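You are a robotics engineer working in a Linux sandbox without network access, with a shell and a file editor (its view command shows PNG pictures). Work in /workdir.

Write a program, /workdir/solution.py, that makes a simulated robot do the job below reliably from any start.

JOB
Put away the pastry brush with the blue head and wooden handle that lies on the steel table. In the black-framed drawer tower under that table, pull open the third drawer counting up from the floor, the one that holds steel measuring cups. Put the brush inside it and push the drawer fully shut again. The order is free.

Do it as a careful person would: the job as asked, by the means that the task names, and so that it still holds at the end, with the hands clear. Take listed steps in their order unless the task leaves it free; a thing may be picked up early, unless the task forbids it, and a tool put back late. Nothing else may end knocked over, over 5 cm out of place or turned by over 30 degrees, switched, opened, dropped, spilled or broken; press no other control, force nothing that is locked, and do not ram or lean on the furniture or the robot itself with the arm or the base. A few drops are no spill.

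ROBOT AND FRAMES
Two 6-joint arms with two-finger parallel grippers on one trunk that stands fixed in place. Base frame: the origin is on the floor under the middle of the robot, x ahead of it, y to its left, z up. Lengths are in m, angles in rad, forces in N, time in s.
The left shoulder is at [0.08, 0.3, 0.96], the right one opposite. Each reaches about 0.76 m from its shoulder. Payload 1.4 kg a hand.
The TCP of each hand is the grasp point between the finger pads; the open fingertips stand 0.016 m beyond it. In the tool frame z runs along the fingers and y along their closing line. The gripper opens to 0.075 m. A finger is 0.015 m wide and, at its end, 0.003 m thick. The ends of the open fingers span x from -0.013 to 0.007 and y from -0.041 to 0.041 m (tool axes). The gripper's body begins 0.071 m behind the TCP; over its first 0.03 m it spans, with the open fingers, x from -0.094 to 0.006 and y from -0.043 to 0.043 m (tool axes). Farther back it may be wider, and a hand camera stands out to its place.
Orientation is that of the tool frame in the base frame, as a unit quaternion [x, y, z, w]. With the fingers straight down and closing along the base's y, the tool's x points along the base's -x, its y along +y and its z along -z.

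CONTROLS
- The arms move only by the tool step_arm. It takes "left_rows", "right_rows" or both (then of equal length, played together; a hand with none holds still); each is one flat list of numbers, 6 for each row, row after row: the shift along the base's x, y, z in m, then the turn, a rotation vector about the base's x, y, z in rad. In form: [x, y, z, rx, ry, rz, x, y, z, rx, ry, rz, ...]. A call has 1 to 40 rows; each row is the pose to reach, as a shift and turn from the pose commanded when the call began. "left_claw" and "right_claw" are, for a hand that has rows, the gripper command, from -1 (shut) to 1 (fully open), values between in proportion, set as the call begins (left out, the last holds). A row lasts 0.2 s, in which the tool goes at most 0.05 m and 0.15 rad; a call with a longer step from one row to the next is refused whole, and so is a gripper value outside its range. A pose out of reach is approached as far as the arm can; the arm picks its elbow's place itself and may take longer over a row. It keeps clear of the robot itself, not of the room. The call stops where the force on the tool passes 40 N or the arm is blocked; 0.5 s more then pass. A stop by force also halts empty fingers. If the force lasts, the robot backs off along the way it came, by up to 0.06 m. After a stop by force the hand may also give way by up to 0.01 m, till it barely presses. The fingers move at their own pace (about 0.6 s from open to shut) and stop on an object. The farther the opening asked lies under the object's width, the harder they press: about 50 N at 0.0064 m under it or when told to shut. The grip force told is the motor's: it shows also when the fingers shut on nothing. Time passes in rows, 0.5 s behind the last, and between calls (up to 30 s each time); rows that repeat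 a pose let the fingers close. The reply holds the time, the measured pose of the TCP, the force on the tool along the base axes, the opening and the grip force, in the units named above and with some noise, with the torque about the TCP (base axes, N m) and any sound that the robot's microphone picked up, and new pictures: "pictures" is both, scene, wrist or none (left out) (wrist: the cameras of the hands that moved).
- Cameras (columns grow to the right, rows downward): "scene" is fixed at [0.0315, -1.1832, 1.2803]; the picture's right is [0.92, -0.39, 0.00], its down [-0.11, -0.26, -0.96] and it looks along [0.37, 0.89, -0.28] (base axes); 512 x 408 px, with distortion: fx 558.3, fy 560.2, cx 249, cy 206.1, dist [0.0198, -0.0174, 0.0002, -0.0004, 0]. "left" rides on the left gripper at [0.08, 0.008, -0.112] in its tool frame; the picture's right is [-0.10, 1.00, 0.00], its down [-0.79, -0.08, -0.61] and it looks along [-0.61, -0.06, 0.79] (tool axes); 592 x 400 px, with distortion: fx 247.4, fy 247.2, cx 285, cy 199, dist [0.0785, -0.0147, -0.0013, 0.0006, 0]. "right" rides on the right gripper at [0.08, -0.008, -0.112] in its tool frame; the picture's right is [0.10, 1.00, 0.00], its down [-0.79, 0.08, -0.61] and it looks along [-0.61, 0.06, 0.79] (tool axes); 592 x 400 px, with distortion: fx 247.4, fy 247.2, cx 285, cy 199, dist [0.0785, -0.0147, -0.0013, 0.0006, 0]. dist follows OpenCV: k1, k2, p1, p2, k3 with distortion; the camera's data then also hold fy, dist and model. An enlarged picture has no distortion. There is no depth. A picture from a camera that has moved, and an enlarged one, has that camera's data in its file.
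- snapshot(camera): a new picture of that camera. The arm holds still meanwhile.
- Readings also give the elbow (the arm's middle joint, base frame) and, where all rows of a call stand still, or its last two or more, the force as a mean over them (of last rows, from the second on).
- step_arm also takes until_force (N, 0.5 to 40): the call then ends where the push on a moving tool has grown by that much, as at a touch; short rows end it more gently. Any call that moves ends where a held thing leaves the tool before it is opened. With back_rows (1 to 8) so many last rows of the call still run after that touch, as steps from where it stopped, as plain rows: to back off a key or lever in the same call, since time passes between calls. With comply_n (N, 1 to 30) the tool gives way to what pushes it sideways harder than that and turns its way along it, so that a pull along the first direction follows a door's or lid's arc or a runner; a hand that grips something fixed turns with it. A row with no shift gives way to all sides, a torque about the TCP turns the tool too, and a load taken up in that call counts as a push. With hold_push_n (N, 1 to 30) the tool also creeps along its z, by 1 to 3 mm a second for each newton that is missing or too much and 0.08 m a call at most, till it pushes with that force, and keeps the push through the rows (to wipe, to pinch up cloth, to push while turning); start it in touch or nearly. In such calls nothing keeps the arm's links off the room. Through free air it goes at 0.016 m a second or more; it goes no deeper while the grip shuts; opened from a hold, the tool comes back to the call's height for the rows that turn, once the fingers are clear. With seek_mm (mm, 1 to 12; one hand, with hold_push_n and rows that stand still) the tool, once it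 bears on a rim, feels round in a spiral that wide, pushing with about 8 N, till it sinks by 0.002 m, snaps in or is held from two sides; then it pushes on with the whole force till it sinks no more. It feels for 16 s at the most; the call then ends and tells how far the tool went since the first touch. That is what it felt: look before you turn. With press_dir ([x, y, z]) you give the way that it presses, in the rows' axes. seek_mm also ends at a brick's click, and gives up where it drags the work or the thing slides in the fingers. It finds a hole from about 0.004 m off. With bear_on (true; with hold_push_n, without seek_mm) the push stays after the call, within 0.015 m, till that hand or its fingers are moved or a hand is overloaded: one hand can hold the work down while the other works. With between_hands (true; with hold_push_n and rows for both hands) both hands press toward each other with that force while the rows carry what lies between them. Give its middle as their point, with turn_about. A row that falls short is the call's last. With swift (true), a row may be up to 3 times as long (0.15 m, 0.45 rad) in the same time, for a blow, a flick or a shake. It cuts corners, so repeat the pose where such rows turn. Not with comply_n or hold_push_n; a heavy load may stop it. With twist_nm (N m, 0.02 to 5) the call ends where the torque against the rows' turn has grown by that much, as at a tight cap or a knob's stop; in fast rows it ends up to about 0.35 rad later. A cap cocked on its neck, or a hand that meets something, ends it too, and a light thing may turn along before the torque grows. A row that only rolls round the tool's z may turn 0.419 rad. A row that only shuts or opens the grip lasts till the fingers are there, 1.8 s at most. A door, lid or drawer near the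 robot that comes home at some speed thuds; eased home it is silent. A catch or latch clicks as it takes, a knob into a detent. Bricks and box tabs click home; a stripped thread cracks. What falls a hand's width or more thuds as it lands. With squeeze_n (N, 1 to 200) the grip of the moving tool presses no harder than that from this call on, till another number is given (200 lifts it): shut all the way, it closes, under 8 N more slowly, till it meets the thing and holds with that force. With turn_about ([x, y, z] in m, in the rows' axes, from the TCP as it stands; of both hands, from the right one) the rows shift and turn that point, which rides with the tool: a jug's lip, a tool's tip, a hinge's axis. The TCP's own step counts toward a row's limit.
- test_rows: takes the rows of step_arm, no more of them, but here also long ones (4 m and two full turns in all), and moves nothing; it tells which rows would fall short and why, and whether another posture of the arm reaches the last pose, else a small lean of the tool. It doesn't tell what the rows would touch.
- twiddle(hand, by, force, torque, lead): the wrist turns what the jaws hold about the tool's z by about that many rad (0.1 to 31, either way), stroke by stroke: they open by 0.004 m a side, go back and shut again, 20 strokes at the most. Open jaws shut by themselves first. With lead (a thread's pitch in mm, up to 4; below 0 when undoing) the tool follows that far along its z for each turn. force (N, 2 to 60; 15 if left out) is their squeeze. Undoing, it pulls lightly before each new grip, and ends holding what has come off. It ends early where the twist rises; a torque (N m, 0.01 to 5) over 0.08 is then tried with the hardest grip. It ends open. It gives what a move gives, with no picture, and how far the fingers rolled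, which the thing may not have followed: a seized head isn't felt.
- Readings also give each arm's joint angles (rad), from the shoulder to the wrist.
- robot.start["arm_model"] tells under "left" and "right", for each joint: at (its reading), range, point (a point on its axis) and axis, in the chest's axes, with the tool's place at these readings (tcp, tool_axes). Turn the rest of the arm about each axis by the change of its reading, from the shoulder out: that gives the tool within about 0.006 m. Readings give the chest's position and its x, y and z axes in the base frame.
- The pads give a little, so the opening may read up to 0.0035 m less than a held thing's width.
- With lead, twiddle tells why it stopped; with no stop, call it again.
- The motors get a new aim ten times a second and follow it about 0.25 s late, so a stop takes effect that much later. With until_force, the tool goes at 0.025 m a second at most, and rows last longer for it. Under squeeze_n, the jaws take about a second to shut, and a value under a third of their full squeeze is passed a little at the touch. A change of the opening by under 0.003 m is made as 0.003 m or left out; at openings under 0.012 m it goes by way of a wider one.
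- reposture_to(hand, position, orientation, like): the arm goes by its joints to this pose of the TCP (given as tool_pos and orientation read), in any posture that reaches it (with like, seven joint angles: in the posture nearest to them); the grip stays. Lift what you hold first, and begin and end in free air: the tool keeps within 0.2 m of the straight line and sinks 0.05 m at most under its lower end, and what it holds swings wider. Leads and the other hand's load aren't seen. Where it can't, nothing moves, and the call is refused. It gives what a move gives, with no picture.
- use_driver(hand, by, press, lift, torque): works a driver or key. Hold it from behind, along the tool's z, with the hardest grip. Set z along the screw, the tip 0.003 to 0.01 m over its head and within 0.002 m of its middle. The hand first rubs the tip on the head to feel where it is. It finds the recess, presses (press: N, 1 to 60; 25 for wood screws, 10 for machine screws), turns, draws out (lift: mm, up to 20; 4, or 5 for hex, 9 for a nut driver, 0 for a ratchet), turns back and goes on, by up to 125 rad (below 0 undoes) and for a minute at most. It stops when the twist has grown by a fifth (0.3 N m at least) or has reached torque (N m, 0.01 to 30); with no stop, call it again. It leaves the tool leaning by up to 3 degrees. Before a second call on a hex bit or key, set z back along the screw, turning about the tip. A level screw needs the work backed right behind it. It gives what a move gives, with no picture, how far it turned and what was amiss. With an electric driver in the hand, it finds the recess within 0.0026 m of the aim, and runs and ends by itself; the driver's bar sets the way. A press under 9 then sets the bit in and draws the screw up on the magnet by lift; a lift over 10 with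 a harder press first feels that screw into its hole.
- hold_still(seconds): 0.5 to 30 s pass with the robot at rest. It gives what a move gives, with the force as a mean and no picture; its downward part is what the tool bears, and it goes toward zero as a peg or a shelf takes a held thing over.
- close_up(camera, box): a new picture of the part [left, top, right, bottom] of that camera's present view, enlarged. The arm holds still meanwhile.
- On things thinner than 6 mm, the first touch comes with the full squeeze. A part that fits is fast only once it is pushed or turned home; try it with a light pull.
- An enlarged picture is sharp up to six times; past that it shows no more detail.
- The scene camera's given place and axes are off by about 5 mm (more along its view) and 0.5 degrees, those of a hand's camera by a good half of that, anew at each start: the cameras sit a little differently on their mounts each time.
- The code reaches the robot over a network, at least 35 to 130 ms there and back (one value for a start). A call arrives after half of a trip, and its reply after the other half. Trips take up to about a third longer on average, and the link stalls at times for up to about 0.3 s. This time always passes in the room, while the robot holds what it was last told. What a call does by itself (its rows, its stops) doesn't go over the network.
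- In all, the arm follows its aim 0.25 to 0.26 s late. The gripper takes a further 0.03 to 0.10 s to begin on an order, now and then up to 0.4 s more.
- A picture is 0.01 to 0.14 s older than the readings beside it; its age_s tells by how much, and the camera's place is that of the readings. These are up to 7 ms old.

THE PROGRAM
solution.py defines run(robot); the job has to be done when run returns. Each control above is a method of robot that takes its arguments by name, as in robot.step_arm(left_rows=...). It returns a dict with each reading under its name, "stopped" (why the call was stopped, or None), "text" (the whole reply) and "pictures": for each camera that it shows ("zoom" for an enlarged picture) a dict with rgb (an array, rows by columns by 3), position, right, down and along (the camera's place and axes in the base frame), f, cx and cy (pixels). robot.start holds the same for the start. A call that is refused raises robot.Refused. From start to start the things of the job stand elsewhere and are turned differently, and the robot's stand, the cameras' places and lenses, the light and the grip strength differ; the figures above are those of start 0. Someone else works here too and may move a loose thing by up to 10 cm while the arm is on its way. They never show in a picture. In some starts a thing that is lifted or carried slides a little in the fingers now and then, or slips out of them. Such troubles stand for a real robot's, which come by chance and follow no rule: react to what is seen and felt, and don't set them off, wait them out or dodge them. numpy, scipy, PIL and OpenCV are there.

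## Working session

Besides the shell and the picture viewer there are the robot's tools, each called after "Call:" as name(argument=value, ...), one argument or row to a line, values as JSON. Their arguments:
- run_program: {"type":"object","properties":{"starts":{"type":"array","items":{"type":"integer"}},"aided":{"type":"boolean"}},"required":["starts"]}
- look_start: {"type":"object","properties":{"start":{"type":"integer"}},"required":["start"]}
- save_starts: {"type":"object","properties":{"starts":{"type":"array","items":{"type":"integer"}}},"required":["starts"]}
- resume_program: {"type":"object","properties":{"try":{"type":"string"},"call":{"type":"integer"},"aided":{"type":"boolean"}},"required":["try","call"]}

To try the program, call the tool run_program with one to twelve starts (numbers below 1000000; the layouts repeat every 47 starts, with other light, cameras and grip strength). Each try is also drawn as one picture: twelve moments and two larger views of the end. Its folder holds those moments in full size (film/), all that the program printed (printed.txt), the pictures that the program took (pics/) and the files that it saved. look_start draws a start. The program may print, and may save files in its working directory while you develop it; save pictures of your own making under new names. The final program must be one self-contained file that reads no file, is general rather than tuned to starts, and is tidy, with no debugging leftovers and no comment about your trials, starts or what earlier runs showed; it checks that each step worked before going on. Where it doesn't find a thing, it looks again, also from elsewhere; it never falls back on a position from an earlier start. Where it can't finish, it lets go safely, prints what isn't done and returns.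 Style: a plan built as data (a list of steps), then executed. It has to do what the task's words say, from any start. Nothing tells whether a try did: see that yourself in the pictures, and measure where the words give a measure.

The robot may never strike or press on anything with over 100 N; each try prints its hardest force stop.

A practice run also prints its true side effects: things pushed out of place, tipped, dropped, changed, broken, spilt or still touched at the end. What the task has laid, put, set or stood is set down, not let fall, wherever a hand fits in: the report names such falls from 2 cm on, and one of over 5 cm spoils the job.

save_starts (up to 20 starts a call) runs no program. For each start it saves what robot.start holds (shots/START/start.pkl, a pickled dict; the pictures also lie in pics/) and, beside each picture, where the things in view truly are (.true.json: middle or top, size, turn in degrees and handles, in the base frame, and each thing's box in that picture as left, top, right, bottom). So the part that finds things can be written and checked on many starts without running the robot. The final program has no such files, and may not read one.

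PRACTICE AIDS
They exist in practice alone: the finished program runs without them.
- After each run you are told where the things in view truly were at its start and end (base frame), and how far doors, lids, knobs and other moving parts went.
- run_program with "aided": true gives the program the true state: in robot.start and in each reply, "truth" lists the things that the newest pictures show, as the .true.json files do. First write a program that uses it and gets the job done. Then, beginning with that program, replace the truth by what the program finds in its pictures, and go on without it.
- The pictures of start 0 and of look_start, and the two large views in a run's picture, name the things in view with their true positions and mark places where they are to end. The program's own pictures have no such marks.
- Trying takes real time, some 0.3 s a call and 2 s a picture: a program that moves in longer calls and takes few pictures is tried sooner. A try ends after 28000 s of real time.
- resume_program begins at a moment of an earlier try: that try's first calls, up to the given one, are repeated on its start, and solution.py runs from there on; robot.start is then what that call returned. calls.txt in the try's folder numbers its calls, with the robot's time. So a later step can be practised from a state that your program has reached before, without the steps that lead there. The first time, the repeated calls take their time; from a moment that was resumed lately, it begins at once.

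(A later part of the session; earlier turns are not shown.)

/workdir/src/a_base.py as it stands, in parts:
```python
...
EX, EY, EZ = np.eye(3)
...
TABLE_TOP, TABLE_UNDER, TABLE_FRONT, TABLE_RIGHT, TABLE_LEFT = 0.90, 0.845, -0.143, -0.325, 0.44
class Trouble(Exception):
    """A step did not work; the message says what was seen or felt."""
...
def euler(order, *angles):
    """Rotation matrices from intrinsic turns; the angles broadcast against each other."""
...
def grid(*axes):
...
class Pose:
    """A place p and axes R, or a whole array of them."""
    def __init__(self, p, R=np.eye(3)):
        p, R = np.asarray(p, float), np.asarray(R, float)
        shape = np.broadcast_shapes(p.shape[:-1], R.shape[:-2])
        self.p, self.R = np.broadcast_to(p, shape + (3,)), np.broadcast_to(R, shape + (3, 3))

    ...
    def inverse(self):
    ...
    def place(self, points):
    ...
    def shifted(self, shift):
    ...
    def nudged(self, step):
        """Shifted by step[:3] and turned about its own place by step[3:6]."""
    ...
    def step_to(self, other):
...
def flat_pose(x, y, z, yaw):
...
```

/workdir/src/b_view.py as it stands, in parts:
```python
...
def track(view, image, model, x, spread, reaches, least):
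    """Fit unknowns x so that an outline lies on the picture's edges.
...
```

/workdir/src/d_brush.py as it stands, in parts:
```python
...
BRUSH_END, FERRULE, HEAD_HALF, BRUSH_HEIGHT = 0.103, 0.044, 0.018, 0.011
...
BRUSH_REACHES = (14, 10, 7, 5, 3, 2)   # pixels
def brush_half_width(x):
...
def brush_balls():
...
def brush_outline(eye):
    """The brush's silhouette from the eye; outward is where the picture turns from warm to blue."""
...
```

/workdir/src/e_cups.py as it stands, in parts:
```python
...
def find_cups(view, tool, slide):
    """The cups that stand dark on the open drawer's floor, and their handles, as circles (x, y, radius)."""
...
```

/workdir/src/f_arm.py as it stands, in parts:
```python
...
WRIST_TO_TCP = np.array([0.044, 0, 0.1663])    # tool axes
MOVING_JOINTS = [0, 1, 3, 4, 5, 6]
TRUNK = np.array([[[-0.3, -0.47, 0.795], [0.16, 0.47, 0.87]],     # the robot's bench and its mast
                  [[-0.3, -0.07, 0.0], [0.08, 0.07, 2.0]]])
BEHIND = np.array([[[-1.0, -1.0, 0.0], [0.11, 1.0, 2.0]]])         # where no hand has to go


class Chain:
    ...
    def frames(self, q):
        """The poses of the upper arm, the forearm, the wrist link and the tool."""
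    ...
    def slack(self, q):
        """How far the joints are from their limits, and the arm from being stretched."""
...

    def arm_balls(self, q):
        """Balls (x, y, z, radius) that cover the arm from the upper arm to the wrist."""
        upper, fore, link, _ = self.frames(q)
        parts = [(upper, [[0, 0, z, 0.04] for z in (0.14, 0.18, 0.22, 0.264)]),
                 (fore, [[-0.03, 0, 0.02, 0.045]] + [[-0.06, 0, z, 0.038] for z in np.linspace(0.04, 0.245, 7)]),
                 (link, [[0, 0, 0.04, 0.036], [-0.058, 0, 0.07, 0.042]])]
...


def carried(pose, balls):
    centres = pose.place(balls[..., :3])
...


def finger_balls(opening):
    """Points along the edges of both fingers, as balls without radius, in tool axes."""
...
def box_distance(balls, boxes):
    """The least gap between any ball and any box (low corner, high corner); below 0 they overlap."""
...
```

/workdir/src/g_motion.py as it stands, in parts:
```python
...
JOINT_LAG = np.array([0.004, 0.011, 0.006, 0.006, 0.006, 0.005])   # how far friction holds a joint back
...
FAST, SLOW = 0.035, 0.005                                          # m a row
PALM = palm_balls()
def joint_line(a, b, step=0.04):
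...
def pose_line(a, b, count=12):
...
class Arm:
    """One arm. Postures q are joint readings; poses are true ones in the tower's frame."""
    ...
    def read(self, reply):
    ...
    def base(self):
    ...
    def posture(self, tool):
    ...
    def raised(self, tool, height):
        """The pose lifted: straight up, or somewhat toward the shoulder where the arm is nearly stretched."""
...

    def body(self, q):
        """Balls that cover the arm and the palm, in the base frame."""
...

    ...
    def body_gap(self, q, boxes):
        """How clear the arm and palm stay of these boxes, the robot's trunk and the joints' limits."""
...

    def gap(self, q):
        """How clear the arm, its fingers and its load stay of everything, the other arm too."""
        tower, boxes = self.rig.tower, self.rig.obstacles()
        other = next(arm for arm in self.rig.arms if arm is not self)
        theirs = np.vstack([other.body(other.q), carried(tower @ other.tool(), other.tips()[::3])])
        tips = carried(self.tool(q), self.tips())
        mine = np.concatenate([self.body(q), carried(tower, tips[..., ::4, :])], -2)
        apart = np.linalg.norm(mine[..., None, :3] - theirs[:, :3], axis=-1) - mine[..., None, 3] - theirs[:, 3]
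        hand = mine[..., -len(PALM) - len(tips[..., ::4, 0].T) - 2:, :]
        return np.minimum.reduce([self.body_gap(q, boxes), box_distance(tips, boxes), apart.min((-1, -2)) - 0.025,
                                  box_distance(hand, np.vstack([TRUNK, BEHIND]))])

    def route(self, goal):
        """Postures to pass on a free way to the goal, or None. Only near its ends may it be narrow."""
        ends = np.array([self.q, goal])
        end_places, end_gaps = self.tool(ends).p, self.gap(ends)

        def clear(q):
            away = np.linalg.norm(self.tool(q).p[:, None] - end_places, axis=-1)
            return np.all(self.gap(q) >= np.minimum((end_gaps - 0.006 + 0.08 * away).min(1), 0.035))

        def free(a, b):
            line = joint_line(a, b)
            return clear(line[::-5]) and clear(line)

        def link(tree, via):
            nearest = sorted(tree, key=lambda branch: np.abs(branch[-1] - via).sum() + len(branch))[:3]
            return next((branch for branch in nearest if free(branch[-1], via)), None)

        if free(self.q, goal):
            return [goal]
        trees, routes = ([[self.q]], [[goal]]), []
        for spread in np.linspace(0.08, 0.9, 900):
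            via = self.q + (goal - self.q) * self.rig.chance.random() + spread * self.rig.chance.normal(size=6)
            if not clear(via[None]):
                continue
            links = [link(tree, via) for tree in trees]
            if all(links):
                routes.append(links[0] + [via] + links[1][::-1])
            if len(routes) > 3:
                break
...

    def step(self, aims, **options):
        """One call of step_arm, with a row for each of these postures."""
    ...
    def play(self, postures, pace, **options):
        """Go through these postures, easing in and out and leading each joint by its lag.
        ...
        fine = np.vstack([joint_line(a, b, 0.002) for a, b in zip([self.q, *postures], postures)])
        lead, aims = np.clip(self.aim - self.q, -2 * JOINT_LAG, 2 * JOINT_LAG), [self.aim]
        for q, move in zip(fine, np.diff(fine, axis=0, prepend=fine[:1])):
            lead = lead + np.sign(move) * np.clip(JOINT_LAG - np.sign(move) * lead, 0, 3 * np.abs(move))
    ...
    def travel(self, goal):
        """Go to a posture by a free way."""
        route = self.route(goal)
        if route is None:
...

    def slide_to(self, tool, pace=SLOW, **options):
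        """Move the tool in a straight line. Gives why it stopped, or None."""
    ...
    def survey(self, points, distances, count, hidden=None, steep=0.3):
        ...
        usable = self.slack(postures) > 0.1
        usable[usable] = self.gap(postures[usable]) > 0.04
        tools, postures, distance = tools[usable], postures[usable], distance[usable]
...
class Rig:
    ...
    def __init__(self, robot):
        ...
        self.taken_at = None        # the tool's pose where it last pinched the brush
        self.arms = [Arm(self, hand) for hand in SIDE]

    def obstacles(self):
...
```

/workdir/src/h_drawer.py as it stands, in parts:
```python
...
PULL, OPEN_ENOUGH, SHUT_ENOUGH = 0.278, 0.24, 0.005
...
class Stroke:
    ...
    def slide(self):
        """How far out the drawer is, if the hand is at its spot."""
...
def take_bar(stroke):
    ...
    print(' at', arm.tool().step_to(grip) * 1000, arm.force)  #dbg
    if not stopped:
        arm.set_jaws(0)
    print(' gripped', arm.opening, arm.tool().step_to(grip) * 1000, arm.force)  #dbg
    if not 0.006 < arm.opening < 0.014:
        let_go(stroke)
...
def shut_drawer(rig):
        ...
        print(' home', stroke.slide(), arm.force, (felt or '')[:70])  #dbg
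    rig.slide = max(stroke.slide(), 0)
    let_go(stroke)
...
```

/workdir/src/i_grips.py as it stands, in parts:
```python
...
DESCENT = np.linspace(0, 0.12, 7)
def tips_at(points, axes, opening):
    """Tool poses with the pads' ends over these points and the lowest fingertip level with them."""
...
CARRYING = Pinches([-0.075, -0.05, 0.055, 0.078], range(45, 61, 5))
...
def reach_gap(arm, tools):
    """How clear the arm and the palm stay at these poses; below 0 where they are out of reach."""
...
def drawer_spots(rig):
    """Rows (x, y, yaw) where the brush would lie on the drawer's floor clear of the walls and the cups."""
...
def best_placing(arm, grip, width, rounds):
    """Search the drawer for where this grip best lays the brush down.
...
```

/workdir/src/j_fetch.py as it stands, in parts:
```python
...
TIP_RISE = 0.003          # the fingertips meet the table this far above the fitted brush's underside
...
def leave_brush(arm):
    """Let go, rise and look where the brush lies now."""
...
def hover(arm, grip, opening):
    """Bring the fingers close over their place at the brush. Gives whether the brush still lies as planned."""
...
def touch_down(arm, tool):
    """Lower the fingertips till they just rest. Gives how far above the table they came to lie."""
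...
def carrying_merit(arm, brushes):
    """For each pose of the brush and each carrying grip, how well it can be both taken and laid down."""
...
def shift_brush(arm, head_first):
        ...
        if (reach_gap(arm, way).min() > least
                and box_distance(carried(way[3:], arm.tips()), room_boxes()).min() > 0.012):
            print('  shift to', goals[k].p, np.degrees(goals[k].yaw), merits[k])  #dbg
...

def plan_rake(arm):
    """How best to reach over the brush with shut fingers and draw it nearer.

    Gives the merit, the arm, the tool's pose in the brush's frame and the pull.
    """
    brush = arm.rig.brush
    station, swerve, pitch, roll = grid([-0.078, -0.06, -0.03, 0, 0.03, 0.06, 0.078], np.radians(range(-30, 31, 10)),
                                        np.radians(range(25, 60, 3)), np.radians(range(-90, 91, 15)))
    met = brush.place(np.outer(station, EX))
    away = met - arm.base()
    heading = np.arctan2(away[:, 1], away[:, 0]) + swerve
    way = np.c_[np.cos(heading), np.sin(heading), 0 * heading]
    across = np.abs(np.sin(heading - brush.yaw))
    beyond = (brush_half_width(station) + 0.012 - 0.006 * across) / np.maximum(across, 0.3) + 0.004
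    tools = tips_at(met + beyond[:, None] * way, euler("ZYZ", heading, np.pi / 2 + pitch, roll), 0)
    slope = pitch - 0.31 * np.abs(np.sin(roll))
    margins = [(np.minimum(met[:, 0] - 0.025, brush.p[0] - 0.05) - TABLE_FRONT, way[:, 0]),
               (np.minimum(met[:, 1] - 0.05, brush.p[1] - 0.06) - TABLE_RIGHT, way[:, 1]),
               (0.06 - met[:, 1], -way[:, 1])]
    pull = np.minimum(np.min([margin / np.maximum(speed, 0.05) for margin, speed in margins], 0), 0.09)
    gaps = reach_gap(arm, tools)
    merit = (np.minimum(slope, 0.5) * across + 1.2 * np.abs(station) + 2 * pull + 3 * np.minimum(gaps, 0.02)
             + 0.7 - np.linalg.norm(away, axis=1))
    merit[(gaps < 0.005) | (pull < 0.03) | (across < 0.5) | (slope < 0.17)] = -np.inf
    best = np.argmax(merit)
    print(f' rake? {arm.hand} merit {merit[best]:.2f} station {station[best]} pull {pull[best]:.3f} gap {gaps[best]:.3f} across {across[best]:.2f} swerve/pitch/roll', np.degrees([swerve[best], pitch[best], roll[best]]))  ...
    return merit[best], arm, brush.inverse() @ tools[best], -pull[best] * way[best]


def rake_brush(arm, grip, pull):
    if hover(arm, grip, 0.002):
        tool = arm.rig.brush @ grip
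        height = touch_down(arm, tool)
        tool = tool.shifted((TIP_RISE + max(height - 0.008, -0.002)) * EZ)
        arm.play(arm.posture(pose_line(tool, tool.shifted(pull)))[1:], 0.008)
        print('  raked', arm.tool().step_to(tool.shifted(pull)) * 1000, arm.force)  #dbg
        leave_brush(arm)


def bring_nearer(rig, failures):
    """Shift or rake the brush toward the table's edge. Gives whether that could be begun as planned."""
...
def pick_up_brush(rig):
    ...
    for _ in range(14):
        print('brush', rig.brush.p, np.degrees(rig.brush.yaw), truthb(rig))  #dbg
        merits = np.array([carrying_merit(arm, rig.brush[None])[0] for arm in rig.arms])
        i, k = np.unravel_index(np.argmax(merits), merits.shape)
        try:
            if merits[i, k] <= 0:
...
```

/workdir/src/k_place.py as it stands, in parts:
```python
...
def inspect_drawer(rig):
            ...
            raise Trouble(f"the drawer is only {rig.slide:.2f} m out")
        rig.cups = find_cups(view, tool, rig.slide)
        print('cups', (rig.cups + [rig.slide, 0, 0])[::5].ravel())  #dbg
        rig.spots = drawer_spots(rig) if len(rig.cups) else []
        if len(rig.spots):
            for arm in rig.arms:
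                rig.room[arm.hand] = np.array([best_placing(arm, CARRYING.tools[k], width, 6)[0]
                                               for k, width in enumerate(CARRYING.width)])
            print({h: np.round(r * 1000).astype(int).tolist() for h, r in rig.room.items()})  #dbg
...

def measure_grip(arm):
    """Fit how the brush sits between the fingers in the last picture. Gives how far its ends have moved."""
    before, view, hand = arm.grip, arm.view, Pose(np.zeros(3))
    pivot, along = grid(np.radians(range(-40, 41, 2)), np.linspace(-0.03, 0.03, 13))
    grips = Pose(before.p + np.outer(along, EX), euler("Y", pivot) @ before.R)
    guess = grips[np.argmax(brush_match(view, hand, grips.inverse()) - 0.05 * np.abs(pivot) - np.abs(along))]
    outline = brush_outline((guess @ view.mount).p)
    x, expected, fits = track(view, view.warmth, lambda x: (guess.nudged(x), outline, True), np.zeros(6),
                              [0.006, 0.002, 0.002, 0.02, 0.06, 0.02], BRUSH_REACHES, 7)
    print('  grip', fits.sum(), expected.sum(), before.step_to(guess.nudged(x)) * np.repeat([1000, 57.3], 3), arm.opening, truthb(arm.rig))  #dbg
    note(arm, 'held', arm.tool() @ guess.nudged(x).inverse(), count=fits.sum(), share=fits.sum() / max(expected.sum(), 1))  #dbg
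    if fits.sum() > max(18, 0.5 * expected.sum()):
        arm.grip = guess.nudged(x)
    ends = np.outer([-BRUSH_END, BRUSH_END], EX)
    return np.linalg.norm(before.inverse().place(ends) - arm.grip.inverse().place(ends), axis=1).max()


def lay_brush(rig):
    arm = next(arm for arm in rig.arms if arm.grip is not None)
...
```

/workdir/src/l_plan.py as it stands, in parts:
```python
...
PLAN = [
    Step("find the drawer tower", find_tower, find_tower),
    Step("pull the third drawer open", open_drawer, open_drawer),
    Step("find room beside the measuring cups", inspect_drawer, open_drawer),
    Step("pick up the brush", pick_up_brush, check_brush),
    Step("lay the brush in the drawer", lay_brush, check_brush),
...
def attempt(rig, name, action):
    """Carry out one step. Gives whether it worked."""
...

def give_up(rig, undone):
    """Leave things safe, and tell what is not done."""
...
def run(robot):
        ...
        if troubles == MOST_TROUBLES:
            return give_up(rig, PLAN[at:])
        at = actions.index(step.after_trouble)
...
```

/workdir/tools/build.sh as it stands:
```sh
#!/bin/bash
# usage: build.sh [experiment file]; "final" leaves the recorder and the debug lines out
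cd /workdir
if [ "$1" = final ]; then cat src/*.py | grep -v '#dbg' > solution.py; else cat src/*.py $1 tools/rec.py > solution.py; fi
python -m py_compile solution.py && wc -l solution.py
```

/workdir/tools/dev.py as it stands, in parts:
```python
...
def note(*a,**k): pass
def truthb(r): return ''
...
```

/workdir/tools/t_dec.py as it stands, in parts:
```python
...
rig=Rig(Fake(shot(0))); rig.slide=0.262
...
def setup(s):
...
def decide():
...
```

```bash
cd /workdir; cat > tools/ed.py <<'E'
def sub(p,a,b,cnt=1):
    p='/workdir/src/'+p; s=open(p).read(); assert s.count(a)>=1,(p,a); open(p,'w').write(s.replace(a,b,cnt))
def between(p,a,b,new):
    p='/workdir/src/'+p; s=open(p).read(); i=s.index(a); j=s.index(b,i) if b else len(s); open(p,'w').write(s[:i]+new+s[j:])
E
cd tools; python - <<'E'
from ed import *
sub('f_arm.py','''
BEHIND = np.array([[[-1.0, -1.0, 0.0], [0.11, 1.0, 2.0]]])         # where no hand has to go''','')
between('g_motion.py','    def gap(self, q):','    def step(','''    def gap(self, q):
        """How clear the arm, its fingers and its load stay of everything, with the wrist ahead of the shoulder."""
        tower, boxes = self.rig.tower, self.rig.obstacles()
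        other = next(arm for arm in self.rig.arms if arm is not self)
        theirs = np.vstack([other.body(other.q), carried(tower @ other.tool(), other.tips()[::3])])
        tips = carried(self.tool(q), self.tips())
        mine = np.concatenate([self.body(q), carried(tower, tips[..., ::4, :])], -2)
        apart = np.linalg.norm(mine[..., None, :3] - theirs[:, :3], axis=-1) - mine[..., None, 3] - theirs[:, 3]
        return np.minimum.reduce([self.body_gap(q, boxes), box_distance(tips, boxes), box_distance(mine, TRUNK),
                                  apart.min((-1, -2)) - 0.025, self.chain.frames(q)[2].p[..., 0] - 0.12])

    def route(self, goal):
        """Postures to pass on a short free way to the goal. Only near its ends may it be narrow."""
        ends, chance = np.array([self.q, goal]), self.rig.chance
        end_places, end_gaps = self.tool(ends).p, self.gap(ends)

        def clear(q):
            away = np.linalg.norm(self.tool(q).p[:, None] - end_places, axis=-1)
            return self.gap(q) >= np.minimum((end_gaps - 0.006 + 0.08 * away).min(1), 0.035)

        def free(*postures):
            line = np.vstack([joint_line(a, b) for a, b in zip(postures, postures[1:])])
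            return clear(line[2::5]).all() and clear(line).all()

        def link(tree, via):
            nearest = sorted(tree, key=lambda branch: np.abs(branch[-1] - via).sum() + 0.3 * len(branch))[:3]
            return next((branch for branch in nearest if free(branch[-1], via)), None)

        def taut(route):
            for k in chance.integers(1, len(route) - 1, 30 * (len(route) - 2)):
                via = route[k] + 0.8 * chance.random(6) ** 2 * ((route[k - 1] + route[k + 1]) / 2 - route[k])
                if free(route[k - 1], via, route[k + 1]):
                    route[k] = via
            return route[1:]

        if free(self.q, goal):
            return [goal]
        trees = [[self.q]], [[goal]]
        vias = (self.q + (goal - self.q) * chance.uniform(-0.2, 1.2, (2000, 1)).clip(0, 1)
                + np.linspace(0.1, 0.7, 2000)[:, None] * chance.normal(size=(2000, 6)))
        for via in (via for batch in np.split(vias, 40) for via in batch[clear(batch)]):
            links = [link(tree, via) for tree in trees]
            if all(links):
                return taut(links[0] + [via] + links[1][::-1])
            for tree, branch in zip(trees, links):
                if branch:
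                    tree.append(branch + [via])
        raise Trouble(f"the {self.hand} arm finds no free way")

''')
sub('g_motion.py','''        lead, aims = np.clip(self.aim - self.q, -2 * JOINT_LAG, 2 * JOINT_LAG), [self.aim]
''','''        lead = np.clip(self.aim - self.q, -2 * JOINT_LAG, 2 * JOINT_LAG)
        aims = list(joint_line(self.aim, self.q + lead, 0.002))
''')
between('g_motion.py','        route = self.route(goal)','    def slide_to','''        stopped = self.play(self.route(goal), FAST)
        if stopped or np.abs(self.q - goal).max() > 0.2:
            raise Trouble(stopped or f"the {self.hand} arm fell short of its goal")

''')
sub('k_place.py','''        rig.cups = find_cups(view, tool, rig.slide)
        print('cups', (rig.cups + [rig.slide, 0, 0])[::5].ravel())  #dbg
        rig.spots = drawer_spots(rig) if len(rig.cups) else []
''','''        cups = find_cups(view, tool, rig.slide)
        if len(cups) < 2:
            continue
        rig.cups = np.vstack(cups)
        print('cups', (rig.cups + [rig.slide, 0, 0])[::5].ravel())  #dbg
        rig.spots = drawer_spots(rig)
''')
E
cat > t_route.py <<'E'
from t_dec import *
for s in map(int,sys.argv[1:]):
    setup(s)
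    for a in rig.arms: a.q=a.home; a.grip=None; a.opening=0.075
    merits = np.array([carrying_merit(arm, rig.brush[None])[0] for arm in rig.arms]); i,k=np.unravel_index(np.argmax(merits), merits.shape)
    if merits.max()<=0:
        x,y,h=grid([TABLE_FRONT+0.09],np.arange(-0.26,0.07,0.03),np.radians(np.arange(0,360,10))); B=flat_pose(x,y,0.9,h)
        merits=np.array([carrying_merit(arm,B) for arm in rig.arms]); i,j,k=np.unravel_index(np.argmax(merits), merits.shape); rig.brush=B[j]
    a=rig.arms[i]; a.grip=CARRYING.tools[k]; a.opening=CARRYING.width[k]; a.q=a.posture(a.raised(rig.brush@a.grip,0.06))
    room,tool,up=best_placing(a,a.grip,a.opening,24); goal=a.posture(tool.shifted(DESCENT[-1]*up))
    print(s,a.hand,CARRYING.station[k],'room %.4f'%room,'from',a.q,'to',goal)
    for rep in range(3):
        t0=time.time()
        try: r=np.array([a.q]+a.route(goal))
        except Trouble as e: print('  FAIL',time.time()-t0); continue
        line=np.vstack([joint_line(u,v) for u,v in zip(r,r[1:])]); P=a.chain.tool(line).p
        print('   %.1fs vias %d len %.2f path %.2f m; beyond'%(time.time()-t0,len(r)-2,np.abs(np.diff(r,axis=0)).sum()/np.abs(goal-a.q).sum(),np.linalg.norm(np.diff(P,axis=0),axis=1).sum()),np.maximum(r.max(0)-np.maximum(r[0],r[-1]),np.minimum(r[0],r[-1])-r.min(0)).round(2),'minx %.2f maxz %.2f'%(P[:,0].min(),P[:,2].max()))
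E
rm -f pl.pkl; python t_route.py 0 1 5 12 19 20 25 35 3
```

```text
0 right -0.075 room 0.0132 from [0.323 0.428 1.354 0.837 0.039 0.068] to [0.839 1.146 1.356 0.293 0.275 0.765]
   5.3s vias 5 len 1.77 path 0.62 m; beyond [0.   0.13 0.03 0.43 0.45 0.  ] minx 0.30 maxz 1.02
   4.5s vias 5 len 1.66 path 0.68 m; beyond [0.   0.32 0.29 0.09 0.18 0.  ] minx 0.28 maxz 1.04
   5.9s vias 4 len 1.78 path 0.73 m; beyond [0.07 0.35 0.36 0.   0.19 0.  ] minx 0.26 maxz 1.08
1 right -0.075 room 0.0132 from [0.303 0.761 0.81  1.156 0.33  0.634] to [0.715 1.161 1.313 0.33  0.273 0.685]
   7.6s vias 6 len 2.56 path 0.73 m; beyond [0.31 0.54 0.14 0.11 0.52 0.12] minx 0.31 maxz 1.08
   4.5s vias 6 len 2.60 path 0.88 m; beyond [0.34 0.26 0.25 0.13 0.66 0.07] minx 0.36 maxz 0.98
   7.6s vias 7 len 2.50 path 0.81 m; beyond [0.37 0.5  0.08 0.29 0.19 0.25] minx 0.37 maxz 1.09
5 left -0.075 room 0.0134 from [-0.524  0.745  0.849  1.05   0.172  0.305] to [-0.73   1.     1.694  0.119 -0.306 -0.7  ]
   2.9s vias 6 len 1.43 path 0.42 m; beyond [0.04 0.12 0.   0.09 0.21 0.34] minx 0.37 maxz 0.98
   3.8s vias 6 len 1.36 path 0.48 m; beyond [0.03 0.29 0.   0.15 0.   0.18] minx 0.37 maxz 1.03
   4.0s vias 6 len 1.36 path 0.52 m; beyond [0.   0.25 0.   0.27 0.15 0.  ] minx 0.31 maxz 0.99
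12 left 0.078 room 0.0112 from [-0.438  0.73   0.905  0.942 -0.246 -0.366] to [-0.568  0.821  2.079 -0.133 -0.298 -0.546]
   7.5s vias 6 len 2.45 path 1.05 m; beyond [0.82 0.52 0.   0.05 0.33 0.12] minx 0.33 maxz 1.05
   5.7s vias 6 len 1.96 path 0.66 m; beyond [0.36 0.54 0.   0.   0.22 0.18] minx 0.29 maxz 0.99
   7.3s vias 6 len 2.51 path 0.96 m; beyond [0.71 1.01 0.   0.24 0.02 0.05] minx 0.27 maxz 1.08
19 left 0.078 room 0.0092 from [-0.57   0.687  1.015  0.792 -0.282 -0.353] to [-0.602  1.002  1.666  0.054 -0.382 -0.586]
   4.2s vias 5 len 2.35 path 0.53 m; beyond [0.2  0.34 0.   0.   0.38 0.48] minx 0.37 maxz 0.99
   6.5s vias 5 len 2.16 path 0.60 m; beyond [0.23 0.52 0.07 0.31 0.   0.06] minx 0.30 maxz 1.02
   8.0s vias 5 len 2.45 path 0.54 m; beyond [0.25 0.33 0.   0.06 0.29 0.49] minx 0.34 maxz 0.99
20 left -0.075 room 0.0129 from [-0.267  0.758  0.861  0.927  0.146  0.211] to [-0.521  1.098  1.468  0.139 -0.258 -0.444]
   5.2s vias 6 len 1.32 path 0.56 m; beyond [0.06 0.29 0.   0.04 0.09 0.  ] minx 0.42 maxz 1.04
   5.7s vias 6 len 1.45 path 0.53 m; beyond [0.08 0.14 0.   0.13 0.23 0.11] minx 0.44 maxz 1.01
   4.4s vias 5 len 1.69 path 0.51 m; beyond [0.   0.28 0.   0.39 0.12 0.26] minx 0.42 maxz 1.00
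25 right -0.075 room 0.0077 from [0.034 0.39  1.416 0.889 0.433 0.72 ] to [0.299 1.217 1.27  0.067 0.09  0.829]
   3.8s vias 4 len 1.47 path 0.79 m; beyond [0.38 0.   0.02 0.   0.   0.19] minx 0.51 maxz 0.98
   3.8s vias 5 len 1.41 path 0.66 m; beyond [0.29 0.   0.15 0.   0.   0.07] minx 0.51 maxz 0.98
   3.4s vias 6 len 1.40 path 0.76 m; beyond [0.26 0.   0.2  0.   0.03 0.  ] minx 0.51 maxz 0.98
35 left -0.075 room 0.0128 from [-0.267  0.758  0.861  0.927  0.146  0.211] to [-0.511  1.076  1.521  0.092 -0.223 -0.45 ]
   5.0s vias 5 len 1.46 path 0.52 m; beyond [0.13 0.21 0.   0.   0.11 0.24] minx 0.42 maxz 0.98
   5.9s vias 7 len 1.78 path 0.48 m; beyond [0.   0.23 0.   0.38 0.11 0.49] minx 0.45 maxz 1.00
   3.0s vias 4 len 1.63 path 0.54 m; beyond [0.21 0.23 0.   0.09 0.   0.38] minx 0.44 maxz 1.00
3 right -0.075 room 0.0134 from [-0.19   0.326  1.495  0.805 -0.094 -0.165] to [ 0.49   0.854  2.1   -0.223  0.193  0.464]
   5.1s vias 7 len 1.60 path 0.94 m; beyond [0.54 0.07 0.06 0.17 0.15 0.  ] minx 0.28 maxz 1.02
   6.3s vias 7 len 1.50 path 0.71 m; beyond [0.   0.22 0.   0.16 0.48 0.  ] minx 0.30 maxz 1.00
   4.9s vias 6 len 1.64 path 0.94 m; beyond [0.64 0.1  0.   0.28 0.05 0.  ] minx 0.30 maxz 1.00
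```

```bash
cd /workdir/tools; python - <<'E'
from ed import *
between('f_arm.py','def box_distance','def table_boxes','''def box_distance(balls, boxes):
    """The least gap, up to 0.06 m, between any ball and any box (low corner, high corner); below 0 they overlap."""
    gaps = np.full(balls.shape[:-2], 0.06)
    *centres, radii = np.moveaxis(balls, -1, 0).copy()
    for low, high in boxes:
        beyond = np.array([np.maximum(a - c, c - b) for a, b, c in zip(low, high, centres)])
        farthest = beyond.max(0)
        if np.any(farthest - radii < gaps[..., None]):
            distance = np.sqrt(np.sum(np.maximum(beyond, 0) ** 2, 0)) + np.minimum(farthest, 0)
            gaps = np.minimum(gaps, (distance - radii).min(-1))
    return gaps


''')
between('g_motion.py','        def taut(route):','        if free(self.q, goal):','''        def taut(route):
            for share in chance.random(60):
                k = 1 + int(share * (len(route) - 2))
                before, after = route[k - 1], route[k + 1]
                via = route[k] + 0.8 * chance.random(6) ** 2 * ((before + after) / 2 - route[k])
                if free(before, after):
                    del route[k]
                elif free(before, via, after):
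                    route[k] = via
            return route[1:]

''')
E
python t_route.py 0 1 5 12 19 20 25 35 3; python -m cProfile -s tottime t_route.py 12 | head -30
```

```text
0 right -0.075 room 0.0134 from [0.323 0.428 1.354 0.837 0.039 0.068] to [0.854 1.187 1.276 0.362 0.331 0.816]
   3.8s vias 3 len 2.05 path 0.74 m; beyond [0.   0.3  0.13 0.4  0.69 0.  ] minx 0.27 maxz 1.07
   4.2s vias 2 len 1.75 path 0.69 m; beyond [0.05 0.21 0.03 0.56 0.11 0.1 ] minx 0.30 maxz 1.06
   2.5s vias 3 len 2.01 path 0.62 m; beyond [0.   0.45 0.46 0.2  0.   0.35] minx 0.30 maxz 0.99
1 right -0.075 room 0.0135 from [0.303 0.761 0.81  1.156 0.33  0.634] to [0.717 1.159 1.337 0.29  0.277 0.632]
   5.0s vias 5 len 3.17 path 0.83 m; beyond [0.47 0.33 0.15 0.17 0.4  0.37] minx 0.36 maxz 1.00
   4.2s vias 2 len 2.16 path 0.65 m; beyond [0.12 0.45 0.09 0.23 0.14 0.29] minx 0.31 maxz 0.99
   3.8s vias 2 len 2.41 path 0.72 m; beyond [0.3  0.24 0.   0.05 0.28 0.72] minx 0.28 maxz 1.03
5 left -0.075 room 0.0136 from [-0.524  0.745  0.849  1.05   0.172  0.305] to [-0.727  0.995  1.73   0.063 -0.298 -0.68 ]
   2.7s vias 2 len 1.43 path 0.58 m; beyond [0.12 0.19 0.   0.23 0.27 0.  ] minx 0.27 maxz 1.00
   2.4s vias 3 len 1.43 path 0.68 m; beyond [0.09 0.5  0.   0.   0.   0.23] minx 0.36 maxz 1.14
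   1.7s vias 4 len 1.55 path 0.50 m; beyond [0.   0.21 0.   0.28 0.12 0.43] minx 0.33 maxz 1.02
12 left 0.078 room 0.0115 from [-0.438  0.73   0.905  0.942 -0.246 -0.366] to [-0.545  0.842  2.03  -0.116 -0.287 -0.509]
   4.3s vias 3 len 2.09 path 0.75 m; beyond [0.44 0.53 0.   0.   0.32 0.09] minx 0.25 maxz 0.99
   4.4s vias 3 len 3.40 path 0.80 m; beyond [0.57 0.57 0.   0.41 0.87 0.21] minx 0.25 maxz 1.03
   4.2s vias 3 len 2.37 path 0.88 m; beyond [0.55 0.28 0.   0.31 0.55 0.08] minx 0.18 maxz 1.02
19 left 0.078 room 0.0094 from [-0.57   0.687  1.015  0.792 -0.282 -0.353] to [-0.62   1.013  1.622  0.136 -0.423 -0.603]
   2.2s vias 3 len 2.14 path 0.66 m; beyond [0.35 0.3  0.   0.32 0.11 0.07] minx 0.28 maxz 1.03
   3.8s vias 2 len 1.96 path 0.63 m; beyond [0.34 0.2  0.   0.28 0.15 0.  ] minx 0.30 maxz 1.00
   3.0s vias 2 len 2.46 path 0.65 m; beyond [0.09 0.43 0.04 0.5  0.42 0.  ] minx 0.31 maxz 1.04
20 left -0.075 room 0.0129 from [-0.267  0.758  0.861  0.927  0.146  0.211] to [-0.513  1.099  1.453  0.157 -0.236 -0.467]
   4.5s vias 2 len 1.66 path 0.66 m; beyond [0.38 0.42 0.19 0.   0.   0.  ] minx 0.32 maxz 1.00
   2.8s vias 2 len 1.60 path 0.57 m; beyond [0.05 0.17 0.   0.11 0.34 0.22] minx 0.43 maxz 1.00
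   2.2s vias 2 len 1.42 path 0.61 m; beyond [0.24 0.19 0.   0.14 0.   0.06] minx 0.40 maxz 1.04
25 right -0.075 room 0.0070 from [0.034 0.39  1.416 0.889 0.433 0.72 ] to [0.311 1.167 1.382 0.007 0.123 0.924]
   2.4s vias 3 len 1.29 path 0.61 m; beyond [0.16 0.   0.07 0.   0.11 0.  ] minx 0.51 maxz 0.98
   2.4s vias 3 len 1.55 path 0.81 m; beyond [0.25 0.   0.12 0.07 0.1  0.13] minx 0.51 maxz 1.01
   2.0s vias 3 len 1.28 path 0.69 m; beyond [0.33 0.   0.02 0.   0.   0.  ] minx 0.51 maxz 0.98
35 left -0.075 room 0.0131 from [-0.267  0.758  0.861  0.927  0.146  0.211] to [-0.512  1.103  1.461  0.131 -0.238 -0.442]
   4.0s vias 2 len 1.52 path 0.62 m; beyond [0.28 0.26 0.   0.23 0.   0.  ] minx 0.35 maxz 1.00
   4.5s vias 2 len 1.42 path 0.57 m; beyond [0.05 0.19 0.   0.24 0.14 0.  ] minx 0.39 maxz 1.01
   3.2s vias 2 len 1.51 path 0.70 m; beyond [0.4  0.26 0.   0.12 0.   0.  ] minx 0.30 maxz 1.01
3 right -0.075 room 0.0135 from [-0.19   0.326  1.495  0.805 -0.094 -0.165] to [ 0.501  0.862  2.087 -0.212  0.219  0.444]
   4.3s vias 4 len 1.91 path 1.14 m; beyond [0.6  0.   0.12 0.23 0.56 0.  ] minx 0.28 maxz 1.02
   4.8s vias 2 len 1.39 path 0.84 m; beyond [0.45 0.22 0.   0.   0.   0.06] minx 0.28 maxz 1.06
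   6.8s vias 4 len 1.74 path 0.71 m; beyond [0.   0.57 0.1  0.26 0.33 0.  ] minx 0.26 maxz 1.02
12 left 0.078 room 0.0112 from [-0.438  0.73   0.905  0.942 -0.246 -0.366] to [-0.552  0.836  2.035 -0.1   -0.299 -0.552]
   11.8s vias 2 len 2.51 path 0.64 m; beyond [0.35 0.44 0.   0.16 0.16 0.88] minx 0.31 maxz 1.03
   8.1s vias 3 len 2.26 path 0.71 m; beyond [0.14 0.41 0.   0.3  0.8  0.  ] minx 0.27 maxz 1.05
   8.9s vias 2 len 2.45 path 0.72 m; beyond [0.36 0.34 0.   0.32 0.47 0.42] minx 0.27 maxz 1.01
         28300559 function calls (28282097 primitive calls) in 30.551 seconds

   Ordered by: internal time

   ncalls  tottime  percall  cumtime  percall filename:lineno(function)
   947666    3.594    0.000    5.657    0.000 _stride_tricks_impl.py:340(_broadcast_to)
   185537    2.516    0.000    5.284    0.000 a_base.py:53(euler)
   521635    2.498    0.000    2.498    0.000 {method 'reduce' of 'numpy.ufunc' objects}
    15243    2.236    0.000    3.822    0.000 f_arm.py:92(box_distance)
   135572    1.433    0.000    2.450    0.000 function_base.py:26(linspace)
     3673    1.301    0.000   26.447    0.007 g_motion.py:73(gap)
   442053    1.269    0.000    8.668    0.000 a_base.py:75(__init__)
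   200449    1.049    0.000    4.831    0.000 a_base.py:80(__matmul__)
   627598    0.790    0.000    0.880    0.000 _stride_tricks_impl.py:413(_broadcast_shape)
    37101    0.733    0.000   15.560    0.000 f_arm.py:28(frames)
   185979    0.722    0.000    0.853    0.000 shape_base.py:380(stack)
  1415249    0.629    0.000    0.629    0.000 {built-in method numpy.array}
   947718    0.618    0.000    0.971    0.000 {built-in method builtins.any}
   442053    0.545    0.000    1.489    0.000 _stride_tricks_impl.py:433(broadcast_shapes)
    63597    0.472    0.000    0.619    0.000 a_base.py:90(place)
   947651    0.386    0.000    6.042    0.000 _stride_tricks_impl.py:367(broadcast_to)
     7558    0.371    0.000    1.913    0.000 _linalg.py:2623(norm)
  2980150    0.353    0.000    0.353    0.000 _stride_tricks_impl.py:345(<genexpr>)
    63545    0.325    0.000    1.424    0.000 f_arm.py:71(carried)
   899784    0.324    0.000    0.324    0.000 {built-in method numpy.empty}
   107272    0.308    0.000    0.472    0.000 numeric.py:1420(normalize_axis_tuple)
```

```bash
cd /workdir/tools; python - <<'E'
from ed import *
between('f_arm.py','    def arm_balls(self, q):','def carried','''    def balls(self, q, at_tool):
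        """Balls (x, y, z, radius) that cover the arm up to the wrist, and then these ones that ride on the tool."""
        parts = zip(self.frames(q), (*LINK_BALLS, at_tool))
        return np.concatenate([carried(frame, np.array(balls)) for frame, balls in parts], -2)


''')
sub('f_arm.py','MOVING_JOINTS = [0, 1, 3, 4, 5, 6]\n','''MOVING_JOINTS = [0, 1, 3, 4, 5, 6]
LINK_BALLS = ([[0, 0, z, 0.04] for z in (0.14, 0.18, 0.22, 0.264)],
              [[-0.03, 0, 0.02, 0.045]] + [[-0.06, 0, z, 0.038] for z in np.linspace(0.04, 0.245, 7)],
              [[0, 0, 0.04, 0.036], [-0.058, 0, 0.07, 0.042]])
WRIST_BALL = 12
''')
between('g_motion.py','    def body(self, q):','    def route(','''    def hand_balls(self):
        """Balls that cover the palm, the fingers and what they hold, in tool axes."""
        held = [] if self.grip is None else [carried(self.grip.inverse(), brush_balls())]
        return np.vstack([PALM, finger_balls(self.opening)[::2], *held])

    def body_gap(self, q, boxes):
        """How clear the arm and the palm stay of these boxes, the robot's trunk and the joints' limits."""
        return self._gap(q, self.chain.balls(q + self.offsets, PALM), boxes)

    def _gap(self, q, balls, boxes):
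        return np.minimum.reduce([box_distance(carried(self.rig.tower.inverse(), balls), boxes),
                                  box_distance(balls, TRUNK) - 0.005, 0.4 * self.slack(q)])

    def gauge(self):
        """A function that tells for postures how clear the whole arm and its load stay of everything."""
        boxes, hand = self.rig.obstacles(), self.hand_balls()
        other = next(arm for arm in self.rig.arms if arm is not self)
        theirs = other.chain.balls(other.q + other.offsets, other.hand_balls()[::2])

        def gap(q):
            balls = self.chain.balls(q + self.offsets, hand)
            mine = balls[:, ::2, None]
            apart = np.linalg.norm(mine[..., :3] - theirs[:, :3], axis=-1) - mine[..., 3] - theirs[:, 3]
            ahead = balls[:, WRIST_BALL, 0] - self.chain.base[0]
            return np.minimum.reduce([self._gap(q, balls, boxes), apart.min((1, 2)) - 0.03, ahead - 0.06])

        return gap

''')
sub('g_motion.py','''        ends, chance = np.array([self.q, goal]), self.rig.chance
        end_places, end_gaps = self.tool(ends).p, self.gap(ends)''','''        ends, chance, gap = np.array([self.q, goal]), self.rig.chance, self.gauge()
        end_places, end_gaps = self.tool(ends).p, gap(ends)''')
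sub('g_motion.py','return self.gap(q) >= np.min','return gap(q) >= np.min')
sub('g_motion.py','self.gap(postures[usable])','self.gauge()(postures[usable])')
sub('j_fetch.py','arm.tips()','arm.hand_balls()')
sub('a_base.py','''        p, R = np.asarray(p, float), np.asarray(R, float)
        shape = np.broadcast_shapes(p.shape[:-1], R.shape[:-2])
        self.p, self.R = np.broadcast_to(p, shape + (3,)), np.broadcast_to(R, shape + (3, 3))''','''        self.p, self.R = np.asarray(p, float), np.asarray(R, float)
        if self.p.shape[:-1] != self.R.shape[:-2]:
            self.p, self.R = np.broadcast_arrays(self.p[..., None], self.R)
            self.p = self.p[..., 0]''')
E
grep -n "\.gap(\|\.tips(\|\.body(\|arm_balls" ../src/*.py; python t_route.py 0 12 25 3
```

```text
0 right -0.075 room 0.0134 from [0.323 0.428 1.354 0.837 0.039 0.068] to [0.854 1.187 1.276 0.362 0.331 0.816]
   1.7s vias 3 len 2.05 path 0.74 m; beyond [0.   0.3  0.13 0.4  0.69 0.  ] minx 0.27 maxz 1.07
   1.9s vias 2 len 1.76 path 0.67 m; beyond [0.   0.24 0.32 0.46 0.07 0.  ] minx 0.28 maxz 1.02
   1.5s vias 3 len 2.01 path 0.62 m; beyond [0.   0.45 0.46 0.2  0.   0.35] minx 0.30 maxz 0.99
12 left 0.078 room 0.0114 from [-0.438  0.73   0.905  0.942 -0.246 -0.366] to [-0.578  0.83   2.068 -0.127 -0.315 -0.542]
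   2.4s vias 2 len 2.64 path 1.11 m; beyond [0.3  0.73 0.   0.   0.71 0.24] minx 0.25 maxz 1.24
   2.3s vias 3 len 2.31 path 0.64 m; beyond [0.05 0.4  0.   0.4  0.6  0.33] minx 0.31 maxz 1.02
   2.0s vias 3 len 1.93 path 0.69 m; beyond [0.35 0.54 0.   0.   0.36 0.01] minx 0.28 maxz 0.99
25 right -0.075 room 0.0077 from [0.034 0.39  1.416 0.889 0.433 0.72 ] to [0.298 1.229 1.232 0.102 0.09  0.85 ]
   1.2s vias 2 len 1.31 path 0.67 m; beyond [0.39 0.   0.   0.   0.   0.  ] minx 0.50 maxz 0.98
   1.0s vias 2 len 1.29 path 0.73 m; beyond [0.35 0.   0.01 0.   0.   0.  ] minx 0.51 maxz 0.98
   0.9s vias 2 len 1.26 path 0.65 m; beyond [0.29 0.   0.03 0.   0.   0.01] minx 0.51 maxz 0.98
3 right -0.075 room 0.0133 from [-0.19   0.326  1.495  0.805 -0.094 -0.165] to [ 0.498  0.854  2.099 -0.218  0.205  0.434]
   2.4s vias 4 len 1.80 path 0.98 m; beyond [0.42 0.15 0.   0.23 0.43 0.  ] minx 0.30 maxz 1.06
   1.6s vias 2 len 1.54 path 0.74 m; beyond [0.   0.16 0.   0.05 0.67 0.11] minx 0.29 maxz 1.02
   2.0s vias 5 len 2.02 path 1.05 m; beyond [0.55 0.09 0.09 0.22 0.34 0.  ] minx 0.30 maxz 1.06
```

```bash
cd /workdir/tools; python - <<'E'
from ed import *
between('j_fetch.py','def plan_rake','def bring_nearer','''def plan_rake(arm):
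    """How best to draw the brush nearer with shut fingers: hooked behind it or, where that is too far, on top of it.

    Gives the merit, the arm, the tool's pose in the brush's frame and the pull.
    """
    brush = arm.rig.brush
    on_top, station, swerve, pitch, roll = grid(
        [0, 1], [-0.078, -0.06, -0.03, 0, 0.03, 0.06, 0.078], np.radians(range(-30, 31, 10)),
        np.radians(np.r_[20:32:2, 32:60:3]), np.radians(range(-90, 91, 15)))
    met = brush.place(np.outer(station, EX))
    away = met - arm.base()
    heading = np.arctan2(away[:, 1], away[:, 0]) + swerve
    way = np.c_[np.cos(heading), np.sin(heading), 0 * heading]
    across = np.abs(np.sin(heading - brush.yaw))
    beyond = (brush_half_width(station) + 0.012 - 0.006 * across) / np.maximum(across, 0.3) + 0.004
    tips = met + np.where(on_top[:, None], 0.008 * EZ, beyond[:, None] * way)
    tools = tips_at(tips, euler("ZYZ", heading, np.pi / 2 + pitch, roll), 0)
    slope = pitch - 0.31 * np.abs(np.sin(roll))
    follows = 1 / (1 + (across * station / 0.07) ** 2)   # how far the brush's middle comes along
    margins = [(met[:, 0] - 0.025 - TABLE_FRONT, way[:, 0]), (brush.p[0] - 0.05 - TABLE_FRONT, way[:, 0] * follows),
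               (met[:, 1] - 0.04 - TABLE_RIGHT, way[:, 1]), (brush.p[1] - 0.04 - TABLE_RIGHT, way[:, 1] * follows),
               (0.06 - met[:, 1], -way[:, 1])]
    pull = np.minimum(np.min([margin / np.maximum(speed, 0.05) for margin, speed in margins], 0), 0.09)
    gaps = reach_gap(arm, tools)
    merit = (np.where(on_top, -0.1, np.minimum(slope, 0.5) * across) + 1.2 * np.abs(station) + 2 * pull
             + np.interp(gaps, [0.003, 0.008, 0.02], [-0.06, 0.02, 0.06]) + 0.7 - np.linalg.norm(away, axis=1))
    merit[(gaps < 0.003) | (pull < 0.03) | (on_top == 0) & ((across < 0.5) | (slope < 0.17))] = -np.inf
    best = np.argmax(merit)
    print(f' rake? {arm.hand} merit {merit[best]:.2f} top {on_top[best]} station {station[best]} pull {pull[best]:.3f} gap {gaps[best]:.3f} across {across[best]:.2f} swerve/pitch/roll', np.degrees([swerve[best], pitch[best], roll[best]]))  #dbg
    return merit[best], arm, brush.inverse() @ tools[best], -pull[best] * way[best]


def rake_brush(arm, grip, pull):
    if hover(arm, grip, 0.002):
        tool = arm.rig.brush @ grip
        height = touch_down(arm, tool)
        tool = tool.shifted((TIP_RISE + max(height - 0.008, -0.002)) * EZ)
        arm.play(arm.posture(pose_line(tool, tool.shifted(pull)))[1:], 0.008)
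        print('  raked', arm.tool().step_to(tool.shifted(pull)) * 1000, arm.force)  #dbg
        leave_brush(arm)


''')
between('h_drawer.py','    if not stopped:\n        felt','    rig.slide = max(stroke.slide(), 0)','''    for _ in range(0 if stopped else 3):
        felt = arm.slide_to(tower @ stroke.tool(-0.018), 0.004, until_force=18)
        print(' home', stroke.slide(), arm.force, (felt or '')[:70])  #dbg
        if not felt or stroke.slide() < 0.003:
            break
''')
sub('h_drawer.py','0.006 < arm.opening < 0.014','0.006 < arm.opening < 0.017')
between('k_place.py','def measure_grip','def lay_brush','''def measure_grip(arm):
    """Fit how the brush sits between the fingers in the last picture. Gives how far its ends have moved."""
    before, view = arm.grip, arm.view
    for pivot, along in product(np.radians([0, 9, -9, 18, -18, 28, -28, 40, -40]), (0, 0.012, -0.012)):
        guess = Pose(before.p + along * EX, euler("Y", pivot) @ before.R)
        outline = brush_outline((guess @ view.mount).p)
        x, expected, fits = track(view, view.warmth, lambda x: (guess.nudged(x), outline, True), np.zeros(6),
                                  [0.006, 0.002, 0.002, 0.02, 0.06, 0.02], BRUSH_REACHES, 7)
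        if fits.sum() >= max(9, 0.75 * expected.sum()):
            arm.grip = guess.nudged(x)
            break
    print('  grip', fits.sum(), expected.sum(), np.degrees(pivot), along, before.step_to(arm.grip) * np.repeat([1000, 57.3], 3), arm.opening, truthb(arm.rig))  #dbg
    note(arm, 'held', arm.tool() @ arm.grip.inverse(), count=fits.sum(), share=fits.sum() / max(expected.sum(), 1))  #dbg
    ends = np.outer([-BRUSH_END, BRUSH_END], EX)
    return np.linalg.norm(before.inverse().place(ends) - arm.grip.inverse().place(ends), axis=1).max()


''')
sub('k_place.py','''truthb(rig))  #dbg
                    return
''','''truthb(rig))  #dbg
                    rig.stowed = True
                    return
''')
sub('g_motion.py','''        self.arms = [Arm(self''','''        self.stowed = False         # whether it was seen lying in the drawer
        self.arms = [Arm(self''')
between('l_plan.py','def give_up','def run','''def give_up(rig):
    """Leave things safe, and tell what is not done."""
    attempt(rig, "put the brush back on the table", put_back)
    if rig.slide > SHUT_ENOUGH:
        attempt(rig, "push the drawer shut", shut_drawer)
    hands_clear = attempt(rig, "take the hands away", clear_hands)
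    for done, lack in ((rig.stowed, "the brush is not in the drawer"),
                       (rig.slide <= SHUT_ENOUGH, "the drawer is not shut"), (hands_clear, "the hands are not clear")):
        if not done:
            print(f"Not done: {lack}.")


''')
sub('l_plan.py','give_up(rig, PLAN[at:])','give_up(rig)')
E
python t_dec.py $(seq 0 36) | cut -c1-170
cat > t_cov.py <<'E'
from t_dec import *
setup(35)
for d in (0.70,0.72,0.74,0.76):
    out=''
    for yaw in range(0,360,15):
        p=np.array([0.08,-0.3])+d*np.array([np.cos(0.23),np.sin(0.23)]); rig.brush=rig.tower.inverse()@flat_pose(*p,0.9,np.radians(yaw+13))
        k,t=decide(); out+= 'T' if 'top 1' in t else k
    print(d,out)
E
python t_cov.py
```

```text
0 D right -0.075 60.0 0.042
1 D right -0.075 60.0 0.041
2 D right -0.05 50.0 0.041
3 R  rake? right merit 0.81 top 0 station 0.078 pull 0.090 gap 0.017 across 0.98 swerve/pitch/roll [ 30.  44. -90.] (shift 0.64)
4 R  rake? right merit 0.93 top 0 station -0.078 pull 0.090 gap 0.026 across 1.00 swerve/pitch/roll [ 30.  44. -45.] (shift 0.92)
5 S 1.20 right 0.053 [47.  0.  0.] (rake 0.81)
6 D right 0.078 60.0 0.035
7 R  rake? left merit 0.71 top 0 station 0.078 pull 0.090 gap 0.008 across 0.99 swerve/pitch/roll [ 30.  41. -90.] (shift 0.15)
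8 D right 0.078 60.0 0.039
9 D right 0.055 50.0 0.034
10 D right -0.075 50.0 0.041
11 D left 0.078 55.0 0.037
12 D left 0.078 55.0 0.039
13 D right -0.075 45.0 0.039
14 D right -0.075 60.0 0.042
15 D right -0.075 50.0 0.035
16 D right 0.078 55.0 0.038
17 D right -0.075 60.0 0.042
18 D right 0.078 60.0 0.040
19 D left 0.078 50.0 0.038
20 S 1.20 right -0.08 [26.  0.  0.] (rake 0.70)
21 S 1.16 left 0.083 [44.  0.  0.] (rake 0.92)
22 S 1.20 left -0.08 [26.  0.  0.] (rake 0.91)
23 D right -0.075 60.0 0.042
24 D right -0.075 55.0 0.042
25 R  rake? right merit 0.88 top 0 station -0.078 pull 0.090 gap 0.028 across 1.00 swerve/pitch/roll [ 20.  47. -90.] (shift 0.42)
26 S 1.09 left -0.08 [34.  0.  0.] (rake 0.91)
27 R  rake? right merit 0.89 top 0 station 0.078 pull 0.090 gap 0.022 across 1.00 swerve/pitch/roll [  0.  47. -90.] (shift 0.69)
28 D left -0.075 50.0 0.041
29 D right 0.078 50.0 0.036
30 R  rake? left merit 0.90 top 0 station -0.078 pull 0.084 gap 0.029 across 1.00 swerve/pitch/roll [ 30.  44. -45.] (shift 0.64)
31 S 1.06 right -0.08 [50. -9.  0.] (rake 0.93)
32 D left 0.078 50.0 0.038
33 R  rake? right merit 0.85 top 0 station -0.078 pull 0.090 gap 0.017 across 0.99 swerve/pitch/roll [ 10.  47. -90.] (shift 0.12)
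34 R  rake? right merit 0.85 top 0 station 0.078 pull 0.090 gap 0.013 across 1.00 swerve/pitch/roll [ 20.  47. -90.] (shift 0.34)
35 R  rake? right merit 0.54 top 0 station 0.078 pull 0.090 gap 0.008 across 0.94 swerve/pitch/roll [-30.  32.  75.] (shift -inf)
36 D right -0.075 50.0 0.038
0.7 SSSRRRRRRSSSSSSSRRRRRSSS
0.72 SSSRRRTRRSSSSSSRRTTRRRSS
0.74 SRRRRTTTRRSSSSRRTTTTRRRS
0.76 RRRTTTXTTRRRSRRTTTXTTRRR
```

```bash
cd /workdir; tools/build.sh
```

```text
1599 solution.py
```

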